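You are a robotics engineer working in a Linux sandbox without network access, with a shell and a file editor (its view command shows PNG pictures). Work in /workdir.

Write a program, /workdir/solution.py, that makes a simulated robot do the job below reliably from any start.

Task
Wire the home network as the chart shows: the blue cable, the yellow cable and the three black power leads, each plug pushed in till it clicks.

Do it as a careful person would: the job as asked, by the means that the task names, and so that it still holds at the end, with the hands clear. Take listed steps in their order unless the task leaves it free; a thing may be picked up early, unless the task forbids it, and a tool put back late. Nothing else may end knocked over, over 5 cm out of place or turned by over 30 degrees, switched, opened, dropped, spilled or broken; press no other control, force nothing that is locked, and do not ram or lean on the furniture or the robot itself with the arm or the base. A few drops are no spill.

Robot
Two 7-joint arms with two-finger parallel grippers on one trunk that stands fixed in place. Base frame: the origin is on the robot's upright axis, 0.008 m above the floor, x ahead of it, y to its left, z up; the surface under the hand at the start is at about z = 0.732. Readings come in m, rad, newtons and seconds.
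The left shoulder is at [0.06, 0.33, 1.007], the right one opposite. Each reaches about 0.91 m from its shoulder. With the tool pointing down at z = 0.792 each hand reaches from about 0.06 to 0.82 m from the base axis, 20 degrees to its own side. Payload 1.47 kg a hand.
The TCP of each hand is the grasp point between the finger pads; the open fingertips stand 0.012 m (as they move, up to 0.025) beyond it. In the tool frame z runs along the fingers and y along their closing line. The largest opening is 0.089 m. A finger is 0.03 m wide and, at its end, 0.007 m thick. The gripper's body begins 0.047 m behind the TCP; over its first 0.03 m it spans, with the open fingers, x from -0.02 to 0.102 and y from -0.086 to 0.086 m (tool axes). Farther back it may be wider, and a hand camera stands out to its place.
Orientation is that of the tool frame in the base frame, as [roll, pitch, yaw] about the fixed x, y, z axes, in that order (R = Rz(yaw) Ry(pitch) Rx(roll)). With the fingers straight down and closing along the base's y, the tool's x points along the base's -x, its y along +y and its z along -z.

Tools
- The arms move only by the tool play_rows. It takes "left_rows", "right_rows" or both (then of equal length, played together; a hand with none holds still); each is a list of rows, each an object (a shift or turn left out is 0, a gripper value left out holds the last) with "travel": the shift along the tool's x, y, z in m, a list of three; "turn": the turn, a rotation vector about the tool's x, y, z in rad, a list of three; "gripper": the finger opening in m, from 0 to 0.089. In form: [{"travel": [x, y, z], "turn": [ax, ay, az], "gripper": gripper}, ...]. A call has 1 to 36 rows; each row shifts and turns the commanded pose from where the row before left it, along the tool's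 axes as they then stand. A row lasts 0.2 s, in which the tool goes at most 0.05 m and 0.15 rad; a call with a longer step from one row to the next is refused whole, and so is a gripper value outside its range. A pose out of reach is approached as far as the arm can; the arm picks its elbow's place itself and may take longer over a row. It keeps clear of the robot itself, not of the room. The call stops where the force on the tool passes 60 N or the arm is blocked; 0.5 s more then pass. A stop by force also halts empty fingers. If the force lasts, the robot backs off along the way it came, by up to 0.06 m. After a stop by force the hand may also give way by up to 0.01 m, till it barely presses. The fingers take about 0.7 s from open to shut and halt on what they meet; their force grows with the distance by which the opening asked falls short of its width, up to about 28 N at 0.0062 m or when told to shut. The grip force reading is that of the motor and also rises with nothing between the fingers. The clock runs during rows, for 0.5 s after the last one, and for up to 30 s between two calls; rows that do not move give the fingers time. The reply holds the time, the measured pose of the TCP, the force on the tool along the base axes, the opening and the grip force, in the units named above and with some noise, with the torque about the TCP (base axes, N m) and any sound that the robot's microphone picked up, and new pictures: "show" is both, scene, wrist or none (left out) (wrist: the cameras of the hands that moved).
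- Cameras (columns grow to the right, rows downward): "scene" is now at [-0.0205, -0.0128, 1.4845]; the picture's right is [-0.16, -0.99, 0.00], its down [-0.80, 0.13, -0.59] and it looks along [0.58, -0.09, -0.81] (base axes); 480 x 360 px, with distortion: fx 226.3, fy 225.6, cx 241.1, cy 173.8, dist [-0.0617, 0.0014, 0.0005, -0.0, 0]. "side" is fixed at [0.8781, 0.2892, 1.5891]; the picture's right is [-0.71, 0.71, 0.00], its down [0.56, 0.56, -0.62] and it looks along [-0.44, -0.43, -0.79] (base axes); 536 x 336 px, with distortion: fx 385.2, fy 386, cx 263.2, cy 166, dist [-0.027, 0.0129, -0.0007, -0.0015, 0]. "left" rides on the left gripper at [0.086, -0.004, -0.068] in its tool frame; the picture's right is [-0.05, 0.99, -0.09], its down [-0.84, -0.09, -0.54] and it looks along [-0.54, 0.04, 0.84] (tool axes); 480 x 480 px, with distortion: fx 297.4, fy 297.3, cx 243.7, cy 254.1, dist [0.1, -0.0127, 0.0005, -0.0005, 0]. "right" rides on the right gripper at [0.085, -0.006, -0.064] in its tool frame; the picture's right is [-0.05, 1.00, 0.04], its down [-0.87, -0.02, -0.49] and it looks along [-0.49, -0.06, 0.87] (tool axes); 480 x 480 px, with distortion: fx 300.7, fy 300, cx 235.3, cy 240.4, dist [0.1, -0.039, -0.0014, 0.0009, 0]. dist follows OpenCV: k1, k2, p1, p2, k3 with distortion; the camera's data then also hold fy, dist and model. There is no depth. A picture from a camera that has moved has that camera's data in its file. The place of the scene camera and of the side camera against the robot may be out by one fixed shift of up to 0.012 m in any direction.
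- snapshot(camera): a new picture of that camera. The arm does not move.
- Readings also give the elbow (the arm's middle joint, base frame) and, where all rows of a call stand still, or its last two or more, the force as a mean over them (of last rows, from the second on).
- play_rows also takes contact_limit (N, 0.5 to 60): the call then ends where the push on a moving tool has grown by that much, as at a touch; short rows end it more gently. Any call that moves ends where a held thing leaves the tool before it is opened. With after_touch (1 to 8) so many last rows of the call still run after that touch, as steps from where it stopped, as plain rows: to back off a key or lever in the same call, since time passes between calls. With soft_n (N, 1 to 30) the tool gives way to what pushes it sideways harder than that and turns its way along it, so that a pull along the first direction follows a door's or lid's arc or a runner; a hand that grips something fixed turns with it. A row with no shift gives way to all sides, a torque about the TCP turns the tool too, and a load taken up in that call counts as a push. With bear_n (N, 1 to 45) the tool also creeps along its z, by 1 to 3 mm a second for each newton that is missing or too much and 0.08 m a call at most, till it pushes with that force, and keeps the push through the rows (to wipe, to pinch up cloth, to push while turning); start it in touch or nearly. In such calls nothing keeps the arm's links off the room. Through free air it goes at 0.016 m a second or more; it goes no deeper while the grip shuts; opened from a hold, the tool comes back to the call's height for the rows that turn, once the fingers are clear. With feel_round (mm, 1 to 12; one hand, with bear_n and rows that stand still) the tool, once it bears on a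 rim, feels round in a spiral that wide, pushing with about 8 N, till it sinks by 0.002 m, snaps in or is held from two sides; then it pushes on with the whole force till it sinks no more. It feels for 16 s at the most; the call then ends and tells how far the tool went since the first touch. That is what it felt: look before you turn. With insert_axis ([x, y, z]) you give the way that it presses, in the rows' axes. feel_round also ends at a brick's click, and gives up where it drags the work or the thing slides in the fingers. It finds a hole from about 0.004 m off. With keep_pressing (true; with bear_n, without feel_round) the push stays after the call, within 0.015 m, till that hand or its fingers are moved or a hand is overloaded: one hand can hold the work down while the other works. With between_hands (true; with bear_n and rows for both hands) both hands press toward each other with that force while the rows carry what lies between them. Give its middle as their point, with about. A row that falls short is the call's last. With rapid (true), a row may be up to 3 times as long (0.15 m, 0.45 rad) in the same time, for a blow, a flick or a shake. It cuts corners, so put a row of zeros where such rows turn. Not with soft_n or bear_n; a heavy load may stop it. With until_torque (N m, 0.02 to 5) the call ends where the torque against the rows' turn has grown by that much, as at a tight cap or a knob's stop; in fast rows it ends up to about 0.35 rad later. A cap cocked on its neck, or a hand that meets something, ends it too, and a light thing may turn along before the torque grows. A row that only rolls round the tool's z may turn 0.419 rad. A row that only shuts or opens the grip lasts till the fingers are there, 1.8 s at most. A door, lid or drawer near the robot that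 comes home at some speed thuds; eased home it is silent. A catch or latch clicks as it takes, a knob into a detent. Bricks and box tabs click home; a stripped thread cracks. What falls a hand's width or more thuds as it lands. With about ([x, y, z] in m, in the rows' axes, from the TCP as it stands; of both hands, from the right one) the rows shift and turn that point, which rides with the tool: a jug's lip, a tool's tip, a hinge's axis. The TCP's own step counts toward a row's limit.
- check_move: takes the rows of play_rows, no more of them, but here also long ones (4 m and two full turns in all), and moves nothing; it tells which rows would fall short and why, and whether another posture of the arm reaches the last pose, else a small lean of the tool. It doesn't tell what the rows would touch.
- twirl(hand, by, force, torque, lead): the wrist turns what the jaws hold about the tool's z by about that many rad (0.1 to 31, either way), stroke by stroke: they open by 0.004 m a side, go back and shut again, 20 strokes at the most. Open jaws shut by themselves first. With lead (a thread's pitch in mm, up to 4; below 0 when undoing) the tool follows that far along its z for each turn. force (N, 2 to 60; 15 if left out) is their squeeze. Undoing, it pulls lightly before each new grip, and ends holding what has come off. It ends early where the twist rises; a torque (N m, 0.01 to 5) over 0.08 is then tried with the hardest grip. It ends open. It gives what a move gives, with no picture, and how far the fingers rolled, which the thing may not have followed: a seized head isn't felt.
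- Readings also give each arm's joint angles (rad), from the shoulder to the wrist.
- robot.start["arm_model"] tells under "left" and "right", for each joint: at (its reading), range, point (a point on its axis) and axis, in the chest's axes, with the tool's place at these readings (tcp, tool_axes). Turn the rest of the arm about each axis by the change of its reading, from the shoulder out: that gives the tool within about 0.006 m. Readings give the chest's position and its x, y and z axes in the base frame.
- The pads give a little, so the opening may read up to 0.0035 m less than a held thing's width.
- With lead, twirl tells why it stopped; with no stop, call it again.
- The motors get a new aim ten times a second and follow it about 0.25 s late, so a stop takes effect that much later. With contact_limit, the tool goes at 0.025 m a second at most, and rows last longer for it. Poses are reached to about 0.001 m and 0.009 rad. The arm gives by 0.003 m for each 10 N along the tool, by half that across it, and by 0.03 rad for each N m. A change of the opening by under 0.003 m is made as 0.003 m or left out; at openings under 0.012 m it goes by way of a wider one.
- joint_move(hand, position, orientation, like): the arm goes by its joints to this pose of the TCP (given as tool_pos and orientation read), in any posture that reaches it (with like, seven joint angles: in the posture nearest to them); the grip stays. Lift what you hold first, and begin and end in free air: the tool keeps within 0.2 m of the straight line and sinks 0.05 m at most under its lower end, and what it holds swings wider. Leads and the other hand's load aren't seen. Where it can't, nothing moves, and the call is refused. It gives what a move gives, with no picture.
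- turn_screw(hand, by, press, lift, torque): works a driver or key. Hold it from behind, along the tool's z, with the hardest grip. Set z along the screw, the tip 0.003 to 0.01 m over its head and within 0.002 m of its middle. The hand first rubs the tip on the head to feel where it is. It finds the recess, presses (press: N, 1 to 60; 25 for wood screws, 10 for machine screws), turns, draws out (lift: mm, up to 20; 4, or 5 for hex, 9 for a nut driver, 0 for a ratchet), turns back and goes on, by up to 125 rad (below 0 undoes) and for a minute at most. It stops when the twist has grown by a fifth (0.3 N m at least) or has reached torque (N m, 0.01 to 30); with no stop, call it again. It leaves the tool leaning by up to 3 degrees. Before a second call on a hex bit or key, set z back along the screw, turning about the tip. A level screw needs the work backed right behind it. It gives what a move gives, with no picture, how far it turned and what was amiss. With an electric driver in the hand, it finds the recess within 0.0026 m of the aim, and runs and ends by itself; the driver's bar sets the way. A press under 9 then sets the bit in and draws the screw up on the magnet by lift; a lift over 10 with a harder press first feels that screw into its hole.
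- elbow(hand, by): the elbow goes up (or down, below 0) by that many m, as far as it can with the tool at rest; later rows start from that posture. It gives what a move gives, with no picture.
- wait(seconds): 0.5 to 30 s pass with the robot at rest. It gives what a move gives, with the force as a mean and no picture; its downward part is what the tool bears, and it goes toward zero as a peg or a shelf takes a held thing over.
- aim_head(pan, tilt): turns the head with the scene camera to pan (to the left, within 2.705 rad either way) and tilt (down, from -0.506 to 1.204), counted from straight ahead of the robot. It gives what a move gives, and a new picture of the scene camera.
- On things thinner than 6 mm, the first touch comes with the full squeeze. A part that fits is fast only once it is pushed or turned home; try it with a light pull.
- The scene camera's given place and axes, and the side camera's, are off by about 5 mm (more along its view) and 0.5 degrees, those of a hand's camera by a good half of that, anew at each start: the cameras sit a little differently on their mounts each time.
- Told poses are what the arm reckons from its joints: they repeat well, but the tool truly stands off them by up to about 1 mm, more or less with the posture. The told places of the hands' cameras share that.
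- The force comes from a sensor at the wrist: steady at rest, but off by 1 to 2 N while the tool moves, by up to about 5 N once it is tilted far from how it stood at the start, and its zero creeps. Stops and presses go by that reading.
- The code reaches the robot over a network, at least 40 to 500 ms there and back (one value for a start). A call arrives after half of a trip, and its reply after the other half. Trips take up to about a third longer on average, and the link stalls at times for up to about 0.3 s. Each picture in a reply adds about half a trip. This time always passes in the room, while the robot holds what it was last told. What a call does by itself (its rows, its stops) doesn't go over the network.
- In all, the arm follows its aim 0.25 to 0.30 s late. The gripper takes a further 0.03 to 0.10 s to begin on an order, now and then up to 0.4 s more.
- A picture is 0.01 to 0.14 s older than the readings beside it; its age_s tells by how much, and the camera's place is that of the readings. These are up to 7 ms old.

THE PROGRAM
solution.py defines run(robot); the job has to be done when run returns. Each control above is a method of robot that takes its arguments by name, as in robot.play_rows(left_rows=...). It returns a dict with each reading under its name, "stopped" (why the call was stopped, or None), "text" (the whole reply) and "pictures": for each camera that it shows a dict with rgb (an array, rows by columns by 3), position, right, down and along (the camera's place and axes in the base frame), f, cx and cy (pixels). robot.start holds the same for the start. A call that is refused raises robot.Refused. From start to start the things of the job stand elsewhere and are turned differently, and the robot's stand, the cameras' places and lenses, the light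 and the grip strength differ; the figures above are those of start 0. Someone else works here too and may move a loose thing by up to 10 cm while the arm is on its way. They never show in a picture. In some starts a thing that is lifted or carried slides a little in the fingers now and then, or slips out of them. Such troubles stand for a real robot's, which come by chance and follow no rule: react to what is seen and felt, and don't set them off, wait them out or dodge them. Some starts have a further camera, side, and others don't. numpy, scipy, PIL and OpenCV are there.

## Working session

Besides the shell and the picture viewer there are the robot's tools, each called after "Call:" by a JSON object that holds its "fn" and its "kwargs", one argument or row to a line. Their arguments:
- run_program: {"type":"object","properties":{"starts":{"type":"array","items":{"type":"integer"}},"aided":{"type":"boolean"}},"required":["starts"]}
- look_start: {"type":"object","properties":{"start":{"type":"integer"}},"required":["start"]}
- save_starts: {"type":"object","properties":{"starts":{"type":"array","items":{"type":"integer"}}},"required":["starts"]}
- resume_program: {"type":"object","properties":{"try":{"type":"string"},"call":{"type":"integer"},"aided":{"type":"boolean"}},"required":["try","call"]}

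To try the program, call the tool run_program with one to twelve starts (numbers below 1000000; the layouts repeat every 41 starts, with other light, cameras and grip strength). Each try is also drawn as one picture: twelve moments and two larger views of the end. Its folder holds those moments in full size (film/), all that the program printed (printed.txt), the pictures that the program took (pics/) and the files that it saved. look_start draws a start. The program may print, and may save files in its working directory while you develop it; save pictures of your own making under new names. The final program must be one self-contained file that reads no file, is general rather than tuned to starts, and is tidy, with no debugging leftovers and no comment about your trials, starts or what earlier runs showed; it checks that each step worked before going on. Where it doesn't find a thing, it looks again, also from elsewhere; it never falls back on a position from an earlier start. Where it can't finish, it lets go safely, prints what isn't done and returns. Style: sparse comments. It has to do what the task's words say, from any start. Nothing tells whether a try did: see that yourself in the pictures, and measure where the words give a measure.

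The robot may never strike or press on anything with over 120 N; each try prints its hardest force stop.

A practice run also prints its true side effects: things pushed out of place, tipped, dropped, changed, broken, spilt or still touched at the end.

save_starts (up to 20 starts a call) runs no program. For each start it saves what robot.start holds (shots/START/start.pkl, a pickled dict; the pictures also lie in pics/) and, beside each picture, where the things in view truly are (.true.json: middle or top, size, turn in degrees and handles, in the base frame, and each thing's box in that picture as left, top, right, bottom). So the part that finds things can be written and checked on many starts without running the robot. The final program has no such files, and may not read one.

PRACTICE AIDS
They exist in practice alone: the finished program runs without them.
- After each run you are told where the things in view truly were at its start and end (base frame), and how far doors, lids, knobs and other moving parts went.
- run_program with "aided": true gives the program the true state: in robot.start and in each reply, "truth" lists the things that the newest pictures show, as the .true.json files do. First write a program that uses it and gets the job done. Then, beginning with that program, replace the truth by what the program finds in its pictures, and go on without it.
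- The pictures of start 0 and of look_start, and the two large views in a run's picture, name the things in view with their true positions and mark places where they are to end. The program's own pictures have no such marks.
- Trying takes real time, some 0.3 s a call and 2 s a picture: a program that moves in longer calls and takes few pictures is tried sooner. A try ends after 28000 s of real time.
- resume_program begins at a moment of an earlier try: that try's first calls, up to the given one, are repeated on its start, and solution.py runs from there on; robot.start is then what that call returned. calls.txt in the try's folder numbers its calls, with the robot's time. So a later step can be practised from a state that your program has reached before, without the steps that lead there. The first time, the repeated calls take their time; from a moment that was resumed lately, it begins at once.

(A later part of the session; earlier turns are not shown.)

Call:
{"fn": "run_program", "kwargs": {
  "starts": [106,109,110,112,113,115,118,120,121,127,116,117],
  "aided": true
}}

```text
start 106: the program ran to its end; ended at 899 s after 386 calls; force stops 0; side effects: none; picture: runs/021_start106/film.png
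truly, at the start (base frame, m): blue network cable middle [0.35, -0.152, 0.748]; blue network plug middle [0.414, 0.125, 0.752], turned -34.0 degrees; blue network plug middle [0.305, -0.433, 0.752], turned 143.0 degrees; yellow network cable middle [0.545, 0.009, 0.75]; yellow network plug middle [0.536, 0.22, 0.752], turned 20.0 degrees; yellow network plug middle [0.472, -0.198, 0.752], turned 155.0 degrees; black power lead middle [0.517, -0.145, 0.748]; black power plug middle [0.615, 0.119, 0.752], turned -20.0 degrees; black power plug middle [0.419, -0.409, 0.751], turned 160.0 degrees; black power lead middle [0.419, -0.046, 0.748]; black power plug middle [0.463, 0.189, 0.751], turned 30.0 degrees; black power plug middle [0.434, -0.27, 0.752], turned -169.0 degrees; black power lead middle [0.57, -0.006, 0.749]; black power plug middle [0.603, 0.256, 0.751], turned -3.0 degrees; black power plug middle [0.532, -0.24, 0.751], turned -151.0 degrees
truly, at the end (base frame, m): blue network cable middle [0.46, -0.175, 0.764]; blue network plug middle [0.607, -0.003, 0.789], turned -96.0 degrees; blue network plug middle [0.565, -0.377, 0.789], turned -97.0 degrees; yellow network cable middle [0.505, 0.134, 0.769]; yellow network plug middle [0.626, 0.175, 0.789], turned -97.0 degrees; yellow network plug middle [0.616, 0.084, 0.789], turned -95.0 degrees; black power lead middle [0.518, -0.206, 0.759]; black power plug middle [0.579, -0.237, 0.788], turned -96.0 degrees; black power plug middle [0.568, -0.332, 0.789], turned 84.0 degrees; black power lead middle [0.549, -0.027, 0.78]; black power plug middle [0.6, -0.048, 0.789], turned -97.0 degrees; black power plug middle [0.584, -0.189, 0.789], turned 80.0 degrees; black power lead middle [0.509,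 0.037, 0.761]; black power plug middle [0.629, 0.235, 0.789], turned 132.0 degrees; black power plug middle [0.589, -0.142, 0.789], turned -96.0 degrees
real time 1246

start 109: the program ran to its end; ended at 656 s after 282 calls; force stops 0; side effects: none; picture: runs/021_start109/film.png
truly, at the start (base frame, m): blue network cable middle [0.284, -0.035, 0.743]; blue network plug middle [0.275, 0.256, 0.747], turned 22.0 degrees; blue network plug middle [0.329, -0.301, 0.747], turned -133.0 degrees; yellow network cable middle [0.368, 0.221, 0.744]; yellow network plug middle [0.294, 0.412, 0.747], turned 44.0 degrees; yellow network plug middle [0.336, 0.008, 0.747], turned 162.0 degrees; black power lead middle [0.497, 0.153, 0.743]; black power plug middle [0.45, 0.425, 0.747], turned -1.0 degrees; black power plug middle [0.54, -0.122, 0.747], turned -171.0 degrees; black power lead middle [0.469, 0.154, 0.745]; black power plug middle [0.487, 0.432, 0.747], turned 2.0 degrees; black power plug middle [0.45, -0.125, 0.749], turned 174.0 degrees; black power lead middle [0.437, 0.046, 0.746]; black power plug middle [0.439, 0.291, 0.747], turned -29.0 degrees; black power plug middle [0.444, -0.204, 0.748], turned -141.0 degrees
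truly, at the end (base frame, m): blue network cable middle [0.428, -0.01, 0.759]; blue network plug middle [0.54, 0.187, 0.784], turned -86.0 degrees; blue network plug middle [0.567, -0.189, 0.785], turned -86.0 degrees; yellow network cable middle [0.415, 0.305, 0.764]; yellow network plug middle [0.527, 0.366, 0.784], turned -86.0 degrees; yellow network plug middle [0.533, 0.274, 0.785], turned -85.0 degrees; black power lead middle [0.492, 0.077, 0.759]; black power plug middle [0.541, 0.141, 0.785], turned -86.0 degrees; black power plug middle [0.552, -0.001, 0.785], turned -85.0 degrees; black power lead middle [0.473, 0.191, 0.761]; black power plug middle [0.521, 0.425, 0.785], turned -85.0 degrees; black power plug middle [0.548, 0.047, 0.785], turned -85.0 degrees; black power lead middle [0.487, 0.002, 0.763]; black power plug middle [0.555, -0.048, 0.785], turned -88.0 degrees; black power plug middle [0.562, -0.143, 0.784], turned -86.0 degrees
real time 930

start 110: the program ran to its end; ended at 439 s after 155 calls; force stops 0; side effects: none; picture: runs/021_start110/film.png
truly, at the start (base frame, m): blue network cable middle [0.327, -0.14, 0.745]; blue network plug middle [0.328, 0.154, 0.748], turned -17.0 degrees; blue network plug middle [0.337, -0.432, 0.748], turned -158.0 degrees; yellow network cable middle [0.343, 0.058, 0.744]; yellow network plug middle [0.369, 0.277, 0.748], turned -19.0 degrees; yellow network plug middle [0.375, -0.159, 0.748], turned -166.0 degrees; black power lead middle [0.368, 0.011, 0.744]; black power plug middle [0.425, 0.268, 0.747], turned -4.0 degrees; black power plug middle [0.309, -0.249, 0.747], turned 144.0 degrees; black power lead middle [0.494, -0.031, 0.744]; black power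 plug middle [0.479, 0.224, 0.747], turned 36.0 degrees; black power plug middle [0.394, -0.248, 0.747], turned 128.0 degrees; black power lead middle [0.514, -0.082, 0.744]; black power plug middle [0.555, 0.188, 0.747], turned -8.0 degrees; black power plug middle [0.5, -0.357, 0.747], turned 173.0 degrees
truly, at the end (base frame, m): blue network cable middle [0.327, -0.14, 0.745]; blue network plug middle [0.328, 0.154, 0.748], turned -17.0 degrees; blue network plug middle [0.337, -0.432, 0.748], turned -158.0 degrees; yellow network cable middle [0.343, 0.058, 0.744]; yellow network plug middle [0.369, 0.277, 0.748], turned -19.0 degrees; yellow network plug middle [0.375, -0.158, 0.748], turned -165.0 degrees; black power lead middle [0.403, -0.031, 0.751]; black power plug middle [0.567, -0.003, 0.786], turned -96.0 degrees; black power plug middle [0.309, -0.249, 0.747], turned 144.0 degrees; black power lead middle [0.467, 0.097, 0.756]; black power plug middle [0.593, 0.281, 0.785], turned -96.0 degrees; black power plug middle [0.558, -0.097, 0.785], turned -95.0 degrees; black power lead middle [0.508, -0.169, 0.757]; black power plug middle [0.55, -0.193, 0.785], turned -95.0 degrees; black power plug middle [0.478, -0.357, 0.747], turned -29.0 degrees
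Stopped: the rows must be a list of 1 to 36 entries
Not done: a black plug is not plugged in
Not done: a black plug is not plugged in
Not done: a black plug is not plugged in
Not done: a yellow plug is not plugged in
Not done: a yellow plug is not plugged in
Not done: a blue plug is not plugged in
Not done: a blue plug is not plugged in
real time 617

start 112: the program ran to its end; ended at 955 s after 401 calls; force stops 0; side effects: none; picture: runs/021_start112/film.png
truly, at the start (base frame, m): blue network cable middle [0.49, 0.001, 0.752]; blue network plug middle [0.453, 0.294, 0.755], turned 23.0 degrees; blue network plug middle [0.537, -0.291, 0.755], turned 173.0 degrees; yellow network cable middle [0.436, 0.056, 0.752]; yellow network plug middle [0.406, 0.274, 0.755], turned -2.0 degrees; yellow network plug middle [0.432, -0.165, 0.755], turned 173.0 degrees; black power lead middle [0.482, -0.121, 0.751]; black power plug middle [0.469, 0.16, 0.755], turned 2.0 degrees; black power plug middle [0.496, -0.402, 0.755], turned -177.0 degrees; black power lead middle [0.596, -0.019, 0.752]; black power plug middle [0.505, 0.243, 0.755], turned 30.0 degrees; black power plug middle [0.672, -0.289, 0.755], turned -154.0 degrees; black power lead middle [0.57, -0.101, 0.751]; black power plug middle [0.625, 0.156, 0.755], turned -22.0 degrees; black power plug middle [0.549, -0.359, 0.755], turned 129.0 degrees
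truly, at the end (base frame, m): blue network cable middle [0.546, -0.111, 0.768]; blue network plug middle [0.645, 0.059, 0.793], turned -85.0 degrees; blue network plug middle [0.673, -0.316, 0.793], turned -87.0 degrees; yellow network cable middle [0.532, 0.158, 0.784]; yellow network plug middle [0.631, 0.238, 0.793], turned -87.0 degrees; yellow network plug middle [0.638, 0.146, 0.793], turned -83.0 degrees; black power lead middle [0.554, -0.182, 0.763]; black power plug middle [0.66, -0.176, 0.793], turned -86.0 degrees; black power plug middle [0.668, -0.271, 0.793], turned -86.0 degrees; black power lead middle [0.58, 0.074, 0.781]; black power plug middle [0.625, 0.296, 0.793], turned -83.0 degrees; black power plug middle [0.654, -0.08, 0.793], turned -86.0 degrees; black power lead middle [0.566, -0.109, 0.766]; black power plug middle [0.647, 0.013, 0.793], turned -86.0 degrees; black power plug middle [0.657, -0.129, 0.793], turned -85.0 degrees
real time 1501

start 113: the program ran to its end; ended at 875 s after 338 calls; force stops 0; side effects: none; picture: runs/021_start113/film.png
truly, at the start (base frame, m): blue network cable middle [0.331, -0.024, 0.742]; blue network plug middle [0.273, 0.252, 0.745], turned 41.0 degrees; blue network plug middle [0.353, -0.307, 0.745], turned -150.0 degrees; yellow network cable middle [0.364, 0.095, 0.742]; yellow network plug middle [0.313, 0.309, 0.745], turned 22.0 degrees; yellow network plug middle [0.35, -0.124, 0.745], turned 165.0 degrees; black power lead middle [0.401, 0.047, 0.741]; black power plug middle [0.354, 0.298, 0.745], turned 50.0 degrees; black power plug middle [0.422, -0.215, 0.745], turned -148.0 degrees; black power lead middle [0.481, 0.14, 0.742]; black power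 plug middle [0.405, 0.381, 0.745], turned -33.0 degrees; black power plug middle [0.553, -0.121, 0.745], turned -166.0 degrees; black power lead middle [0.469, 0.127, 0.741]; black power plug middle [0.522, 0.379, 0.745], turned 40.0 degrees; black power plug middle [0.474, -0.107, 0.745], turned -124.0 degrees
truly, at the end (base frame, m): blue network cable middle [0.428, -0.034, 0.756]; blue network plug middle [0.547, 0.159, 0.782], turned -88.0 degrees; blue network plug middle [0.561, -0.218, 0.783], turned -89.0 degrees; yellow network cable middle [0.427, 0.281, 0.762]; yellow network plug middle [0.541, 0.338, 0.783], turned -88.0 degrees; yellow network plug middle [0.544, 0.247, 0.783], turned -86.0 degrees; black power lead middle [0.488, -0.068, 0.755]; black power plug middle [0.554, -0.077, 0.783], turned -88.0 degrees; black power plug middle [0.557, -0.172, 0.782], turned -177.0 degrees; black power lead middle [0.486, 0.042, 0.761]; black power plug middle [0.547, 0.113, 0.783], turned -88.0 degrees; black power plug middle [0.552, -0.029, 0.782], turned -88.0 degrees; black power lead middle [0.437, 0.204, 0.754]; black power plug middle [0.537, 0.398, 0.782], turned -88.0 degrees; black power plug middle [0.551, 0.019, 0.782], turned -88.0 degrees
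real time 1101

start 115: the program ran to its end; ended at 858 s after 328 calls; force stops 0; side effects: none; picture: runs/021_start115/film.png
truly, at the start (base frame, m): blue network cable middle [0.283, 0.055, 0.735]; blue network plug middle [0.272, 0.332, 0.739], turned -33.0 degrees; blue network plug middle [0.296, -0.23, 0.739], turned 156.0 degrees; yellow network cable middle [0.324, 0.213, 0.735]; yellow network plug middle [0.304, 0.436, 0.739], turned 5.0 degrees; yellow network plug middle [0.344, -0.009, 0.739], turned -175.0 degrees; black power lead middle [0.398, 0.03, 0.735]; black power plug middle [0.357, 0.296, 0.738], turned -21.0 degrees; black power plug middle [0.406, -0.231, 0.738], turned 139.0 degrees; black power lead middle [0.457, 0.04, 0.735]; black power plug middle [0.478, 0.288, 0.738], turned -27.0 degrees; black power plug middle [0.527, -0.212, 0.738], turned -171.0 degrees; black power lead middle [0.406, 0.109, 0.735]; black power plug middle [0.391, 0.387, 0.738], turned 7.0 degrees; black power plug middle [0.411, -0.141, 0.739], turned 110.0 degrees
truly, at the end (base frame, m): blue network cable middle [0.421, -0.05, 0.751]; blue network plug middle [0.539, 0.147, 0.776], turned -87.0 degrees; blue network plug middle [0.556, -0.229, 0.776], turned -88.0 degrees; yellow network cable middle [0.417, 0.269, 0.756]; yellow network plug middle [0.531, 0.326, 0.776], turned -88.0 degrees; yellow network plug middle [0.535, 0.235, 0.776], turned -87.0 degrees; black power lead middle [0.467, -0.049, 0.76]; black power plug middle [0.549, -0.088, 0.776], turned -88.0 degrees; black power plug middle [0.553, -0.183, 0.776], turned -110.0 degrees; black power lead middle [0.478, 0.04, 0.748]; black power plug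 middle [0.539, 0.102, 0.776], turned -88.0 degrees; black power plug middle [0.547, -0.04, 0.776], turned -87.0 degrees; black power lead middle [0.435, 0.173, 0.747]; black power plug middle [0.526, 0.386, 0.776], turned -87.0 degrees; black power plug middle [0.544, 0.007, 0.776], turned -87.0 degrees
real time 1096

start 118: the program ran to its end; ended at 472 s after 196 calls; force stops 0; side effects: none; picture: runs/021_start118/film.png
truly, at the start (base frame, m): blue network cable middle [0.491, -0.146, 0.754]; blue network plug middle [0.398, 0.133, 0.756], turned 12.0 degrees; blue network plug middle [0.5, -0.437, 0.756], turned 164.0 degrees; yellow network cable middle [0.45, 0.101, 0.756]; yellow network plug middle [0.422, 0.314, 0.757], turned 25.0 degrees; yellow network plug middle [0.417, -0.117, 0.757], turned 169.0 degrees; black power lead middle [0.474, 0.02, 0.752]; black power plug middle [0.475, 0.299, 0.756], turned 0.0 degrees; black power plug middle [0.487, -0.258, 0.756], turned 169.0 degrees; black power lead middle [0.611, -0.083, 0.752]; black power plug middle [0.564, 0.187, 0.756], turned -15.0 degrees; black power plug middle [0.694, -0.35, 0.756], turned -164.0 degrees; black power lead middle [0.572, 0.013, 0.754]; black power plug middle [0.503, 0.264, 0.756], turned 13.0 degrees; black power plug middle [0.617, -0.251, 0.756], turned -149.0 degrees
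truly, at the end (base frame, m): blue network cable middle [0.524, -0.108, 0.754]; blue network plug middle [0.422, 0.163, 0.756], turned 18.0 degrees; blue network plug middle [0.516, -0.392, 0.756], turned 164.0 degrees; yellow network cable middle [0.502, 0.105, 0.766]; yellow network plug middle [0.656, 0.235, 0.794], turned -86.0 degrees; yellow network plug middle [0.432, -0.099, 0.756], turned 173.0 degrees; black power lead middle [0.581, 0.067, 0.766]; black power plug middle [0.65, 0.295, 0.794], turned -86.0 degrees; black power plug middle [0.676, -0.083, 0.794], turned -86.0 degrees; black power lead middle [0.601, -0.256, 0.763]; black power plug middle [0.682, -0.179, 0.795], turned -87.0 degrees; black power plug middle [0.617, -0.503, 0.756], turned 21.0 degrees; black power lead middle [0.606, -0.054, 0.769]; black power plug middle [0.67, 0.011, 0.794], turned -87.0 degrees; black power plug middle [0.619, -0.26, 0.756], turned -163.0 degrees
Stopped: the rows must be a list of 1 to 36 entries
Not done: a black plug is not plugged in
Not done: a black plug is not plugged in
Not done: a yellow plug is not plugged in
Not done: a yellow plug is not plugged in
Not done: a blue plug is not plugged in
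Not done: a blue plug is not plugged in
real time 726

start 120: the program ran to its end; ended at 995 s after 388 calls; force stops 0; side effects: net lead dc1 b was dropped, not set down; picture: runs/021_start120/film.png
truly, at the start (base frame, m): blue network cable middle [0.359, 0.026, 0.746]; blue network plug middle [0.438, 0.307, 0.748], turned -25.0 degrees; blue network plug middle [0.382, -0.27, 0.749], turned -171.0 degrees; yellow network cable middle [0.446, -0.112, 0.745]; yellow network plug middle [0.434, 0.106, 0.748], turned -7.0 degrees; yellow network plug middle [0.527, -0.314, 0.749], turned -149.0 degrees; black power lead middle [0.355, -0.078, 0.744]; black power plug middle [0.412, 0.189, 0.748], turned -20.0 degrees; black power plug middle [0.372, -0.347, 0.748], turned -152.0 degrees; black power lead middle [0.498, 0.062, 0.744]; black power plug middle [0.467, 0.295, 0.748], turned 39.0 degrees; black power plug middle [0.511, -0.203, 0.748], turned 180.0 degrees; black power lead middle [0.519, -0.156, 0.744]; black power plug middle [0.511, 0.106, 0.748], turned -15.0 degrees; black power plug middle [0.507, -0.417, 0.748], turned -178.0 degrees
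truly, at the end (base frame, m): blue network cable middle [0.31, 0.014, 0.745]; blue network plug middle [0.386, 0.277, 0.748], turned -41.0 degrees; blue network plug middle [0.347, -0.28, 0.748], turned -176.0 degrees; yellow network cable middle [0.496, 0.06, 0.764]; yellow network plug middle [0.587, 0.221, 0.786], turned -93.0 degrees; yellow network plug middle [0.543, -0.125, 0.768], turned -105.0 degrees; black power lead middle [0.446, -0.171, 0.764]; black power plug middle [0.57, -0.003, 0.786], turned -92.0 degrees; black power plug middle [0.364, -0.406, 0.748], turned 175.0 degrees; black power lead middle [0.488, 0.072, 0.757]; black power plug middle [0.59, 0.282, 0.786], turned -94.0 degrees; black power plug middle [0.563, -0.097, 0.786], turned -93.0 degrees; black power lead middle [0.483, -0.24, 0.771]; black power plug middle [0.556, -0.191, 0.786], turned -97.0 degrees; black power plug middle [0.549, -0.287, 0.786], turned -94.0 degrees
Stopped: the rows must be a list of 1 to 36 entries
Not done: a black plug is not plugged in
Not done: a black plug is not plugged in
Not done: a yellow plug is not plugged in
Not done: a blue plug is not plugged in
Not done: a blue plug is not plugged in
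real time 1735

start 121: the program ran to its end; ended at 1387 s after 581 calls; force stops 0; side effects: none; picture: runs/021_start121/film.png
truly, at the start (base frame, m): blue network cable middle [0.44, 0.004, 0.744]; blue network plug middle [0.388, 0.298, 0.748], turned 26.0 degrees; blue network plug middle [0.457, -0.297, 0.748], turned -172.0 degrees; yellow network cable middle [0.484, -0.005, 0.744]; yellow network plug middle [0.448, 0.216, 0.748], turned 11.0 degrees; yellow network plug middle [0.51, -0.226, 0.748], turned -174.0 degrees; black power lead middle [0.534, -0.121, 0.743]; black power plug middle [0.496, 0.158, 0.747], turned 8.0 degrees; black power plug middle [0.573, -0.399, 0.747], turned -172.0 degrees; black power lead middle [0.639, -0.042, 0.743]; black power plug middle [0.639, 0.223, 0.747], turned 14.0 degrees; black power plug middle [0.687, -0.303, 0.747], turned -169.0 degrees; black power lead middle [0.567, -0.032, 0.743]; black power plug middle [0.558, 0.227, 0.747], turned -47.0 degrees; black power plug middle [0.591, -0.297, 0.747], turned 142.0 degrees
truly, at the end (base frame, m): blue network cable middle [0.444, -0.329, 0.71]; blue network plug middle [0.342, -0.32, 0.483], turned 130.0 degrees; blue network plug middle [0.683, -0.34, 0.785], turned -87.0 degrees; yellow network cable middle [0.531, 0.099, 0.761]; yellow network plug middle [0.465, -0.013, 0.749], turned 164.0 degrees; yellow network plug middle [0.667, 0.124, 0.785], turned -87.0 degrees; black power lead middle [0.543, -0.221, 0.758]; black power plug middle [0.677, -0.199, 0.785], turned -89.0 degrees; black power plug middle [0.68, -0.294, 0.785], turned -88.0 degrees; black power lead middle [0.548, -0.13, 0.758]; black power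 plug middle [0.671, -0.009, 0.784], turned -88.0 degrees; black power plug middle [0.676, -0.151, 0.785], turned -88.0 degrees; black power lead middle [0.578, 0.066, 0.756]; black power plug middle [0.661, 0.276, 0.785], turned -88.0 degrees
Not done: a yellow plug is not plugged in
Not done: a blue plug is not plugged in
real time 1721

start 127: the program ran to its end; ended at 875 s after 361 calls; force stops 0; side effects: none; picture: runs/021_start127/film.png
truly, at the start (base frame, m): blue network cable middle [0.297, -0.176, 0.752]; blue network plug middle [0.28, 0.126, 0.754], turned 3.0 degrees; blue network plug middle [0.294, -0.478, 0.754], turned 175.0 degrees; yellow network cable middle [0.264, -0.045, 0.752]; yellow network plug middle [0.34, 0.155, 0.754], turned -36.0 degrees; yellow network plug middle [0.288, -0.255, 0.754], turned -159.0 degrees; black power lead middle [0.268, -0.077, 0.749]; black power plug middle [0.252, 0.163, 0.753], turned -31.0 degrees; black power plug middle [0.314, -0.343, 0.753], turned -176.0 degrees; black power lead middle [0.35, -0.098, 0.749]; black power plug middle [0.408, 0.146, 0.753], turned -41.0 degrees; black power plug middle [0.336, -0.35, 0.753], turned 145.0 degrees; black power lead middle [0.399, -0.189, 0.749]; black power plug middle [0.478, 0.037, 0.753], turned -77.0 degrees; black power plug middle [0.405, -0.458, 0.753], turned -151.0 degrees; wiring chart middle [0.757, -0.244, 0.879], turned -94.0 degrees
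truly, at the end (base frame, m): blue network cable middle [0.396, -0.213, 0.765]; blue network plug middle [0.511, -0.05, 0.791], turned -97.0 degrees; blue network plug middle [0.501, -0.428, 0.791], turned -93.0 degrees; yellow network cable middle [0.405, 0.077, 0.771]; yellow network plug middle [0.523, 0.127, 0.791], turned -93.0 degrees; yellow network plug middle [0.519, 0.036, 0.791], turned -92.0 degrees; black power lead middle [0.421, -0.028, 0.77]; black power plug middle [0.523, 0.187, 0.791], turned -91.0 degrees; black power plug middle [0.509, -0.192, 0.791], turned -92.0 degrees; black power lead middle [0.423, -0.148, 0.763]; black power plug middle [0.512, -0.098, 0.791], turned -92.0 degrees; black power plug middle [0.507, -0.24, 0.791], turned -173.0 degrees; black power lead middle [0.4, -0.272, 0.767]; black power plug middle [0.505, -0.287, 0.791], turned -93.0 degrees; black power plug middle [0.501, -0.383, 0.791], turned -92.0 degrees
Stopped: the rows must be a list of 1 to 36 entries
Not done: a blue plug is not plugged in
real time 1327

start 116: the program ran to its end; ended at 1033 s after 397 calls; force stops 0; side effects: none; picture: runs/021_start116/film.png
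truly, at the start (base frame, m): blue network cable middle [0.303, -0.023, 0.737]; blue network plug middle [0.288, 0.257, 0.741], turned -26.0 degrees; blue network plug middle [0.398, -0.306, 0.741], turned -167.0 degrees; yellow network cable middle [0.413, 0.068, 0.737]; yellow network plug middle [0.422, 0.288, 0.741], turned -8.0 degrees; yellow network plug middle [0.475, -0.136, 0.741], turned -147.0 degrees; black power lead middle [0.394, -0.048, 0.736]; black power plug middle [0.39, 0.201, 0.74], turned 8.0 degrees; black power plug middle [0.455, -0.314, 0.74], turned -165.0 degrees; black power lead middle [0.462, 0.045, 0.737]; black power plug middle [0.473, 0.309, 0.74], turned -25.0 degrees; black power plug middle [0.551, -0.21, 0.74], turned -166.0 degrees; black power lead middle [0.516, -0.045, 0.736]; black power plug middle [0.495, 0.236, 0.74], turned 4.0 degrees; black power plug middle [0.539, -0.325, 0.74], turned -176.0 degrees; wiring chart middle [0.833, 0.032, 0.865], turned -81.0 degrees
truly, at the end (base frame, m): blue network cable middle [0.457, -0.133, 0.752]; blue network plug middle [0.557, 0.067, 0.777], turned -83.0 degrees; blue network plug middle [0.606, -0.306, 0.778], turned -84.0 degrees; yellow network cable middle [0.433, 0.18, 0.758]; yellow network plug middle [0.542, 0.245, 0.778], turned -84.0 degrees; yellow network plug middle [0.553, 0.155, 0.778], turned -83.0 degrees; black power lead middle [0.465, -0.065, 0.751]; black power plug middle [0.566, 0.022, 0.778], turned -83.0 degrees; black power plug middle [0.583, -0.119, 0.778], turned -83.0 degrees; black power lead middle [0.454, 0.111, 0.75]; black power plug middle [0.533, 0.305, 0.778], turned -83.0 degrees; black power plug middle [0.577, -0.072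, 0.778], turned -83.0 degrees; black power lead middle [0.496, -0.143, 0.758]; black power plug middle [0.587, -0.167, 0.778], turned -84.0 degrees; black power plug middle [0.599, -0.261, 0.778], turned -83.0 degrees
Stopped: the rows must be a list of 1 to 36 entries
Not done: a blue plug is not plugged in
real time 1378

start 117: the program ran to its end; ended at 343 s after 143 calls; force stops 0; side effects: none; picture: runs/021_start117/film.png
truly, at the start (base frame, m): blue network cable middle [0.342, 0.031, 0.738]; blue network plug middle [0.278, 0.326, 0.741], turned 10.0 degrees; blue network plug middle [0.365, -0.268, 0.741], turned 178.0 degrees; yellow network cable middle [0.442, 0.252, 0.739]; yellow network plug middle [0.468, 0.472, 0.741], turned -16.0 degrees; yellow network plug middle [0.425, 0.029, 0.742], turned 173.0 degrees; black power lead middle [0.547, -0.059, 0.737]; black power plug middle [0.517, 0.199, 0.741], turned -11.0 degrees; black power plug middle [0.453, -0.29, 0.741], turned 143.0 degrees; black power lead middle [0.391, 0.135, 0.737]; black power plug middle [0.361, 0.379, 0.741], turned -60.0 degrees; black power plug middle [0.411, -0.12, 0.741], turned 154.0 degrees; black power lead middle [0.508, 0.089, 0.737]; black power plug middle [0.501, 0.34, 0.741], turned 10.0 degrees; black power plug middle [0.482, -0.174, 0.741], turned 164.0 degrees
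truly, at the end (base frame, m): blue network cable middle [0.364, 0.023, 0.739]; blue network plug middle [0.359, 0.327, 0.741], turned 6.0 degrees; blue network plug middle [0.369, -0.279, 0.741], turned -177.0 degrees; yellow network cable middle [0.397, 0.276, 0.74]; yellow network plug middle [0.485, 0.479, 0.741], turned -31.0 degrees; yellow network plug middle [0.339, 0.064, 0.742], turned 169.0 degrees; black power lead middle [0.55, -0.07, 0.75]; black power plug middle [0.587, -0.044, 0.779], turned -85.0 degrees; black power plug middle [0.471, -0.269, 0.741], turned 151.0 degrees; black power lead middle [0.425, 0.182, 0.743]; black power plug middle [0.359, 0.39, 0.741], turned -36.0 degrees; black power plug middle [0.579, 0.052, 0.779], turned -85.0 degrees; black power lead middle [0.514, 0.065, 0.749]; black power plug middle [0.57, 0.146, 0.779], turned -85.0 degrees; black power plug middle [0.475, -0.174, 0.741], turned 147.0 degrees; wiring chart middle [0.852, 0.028, 0.866], turned -90.0 degrees
Stopped: the rows must be a list of 1 to 36 entries
Not done: a black plug is not plugged in
Not done: a black plug is not plugged in
Not done: a black plug is not plugged in
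Not done: a black plug is not plugged in
Not done: a yellow plug is not plugged in
Not done: a yellow plug is not plugged in
Not done: a blue plug is not plugged in
Not done: a blue plug is not plugged in
real time 557
```

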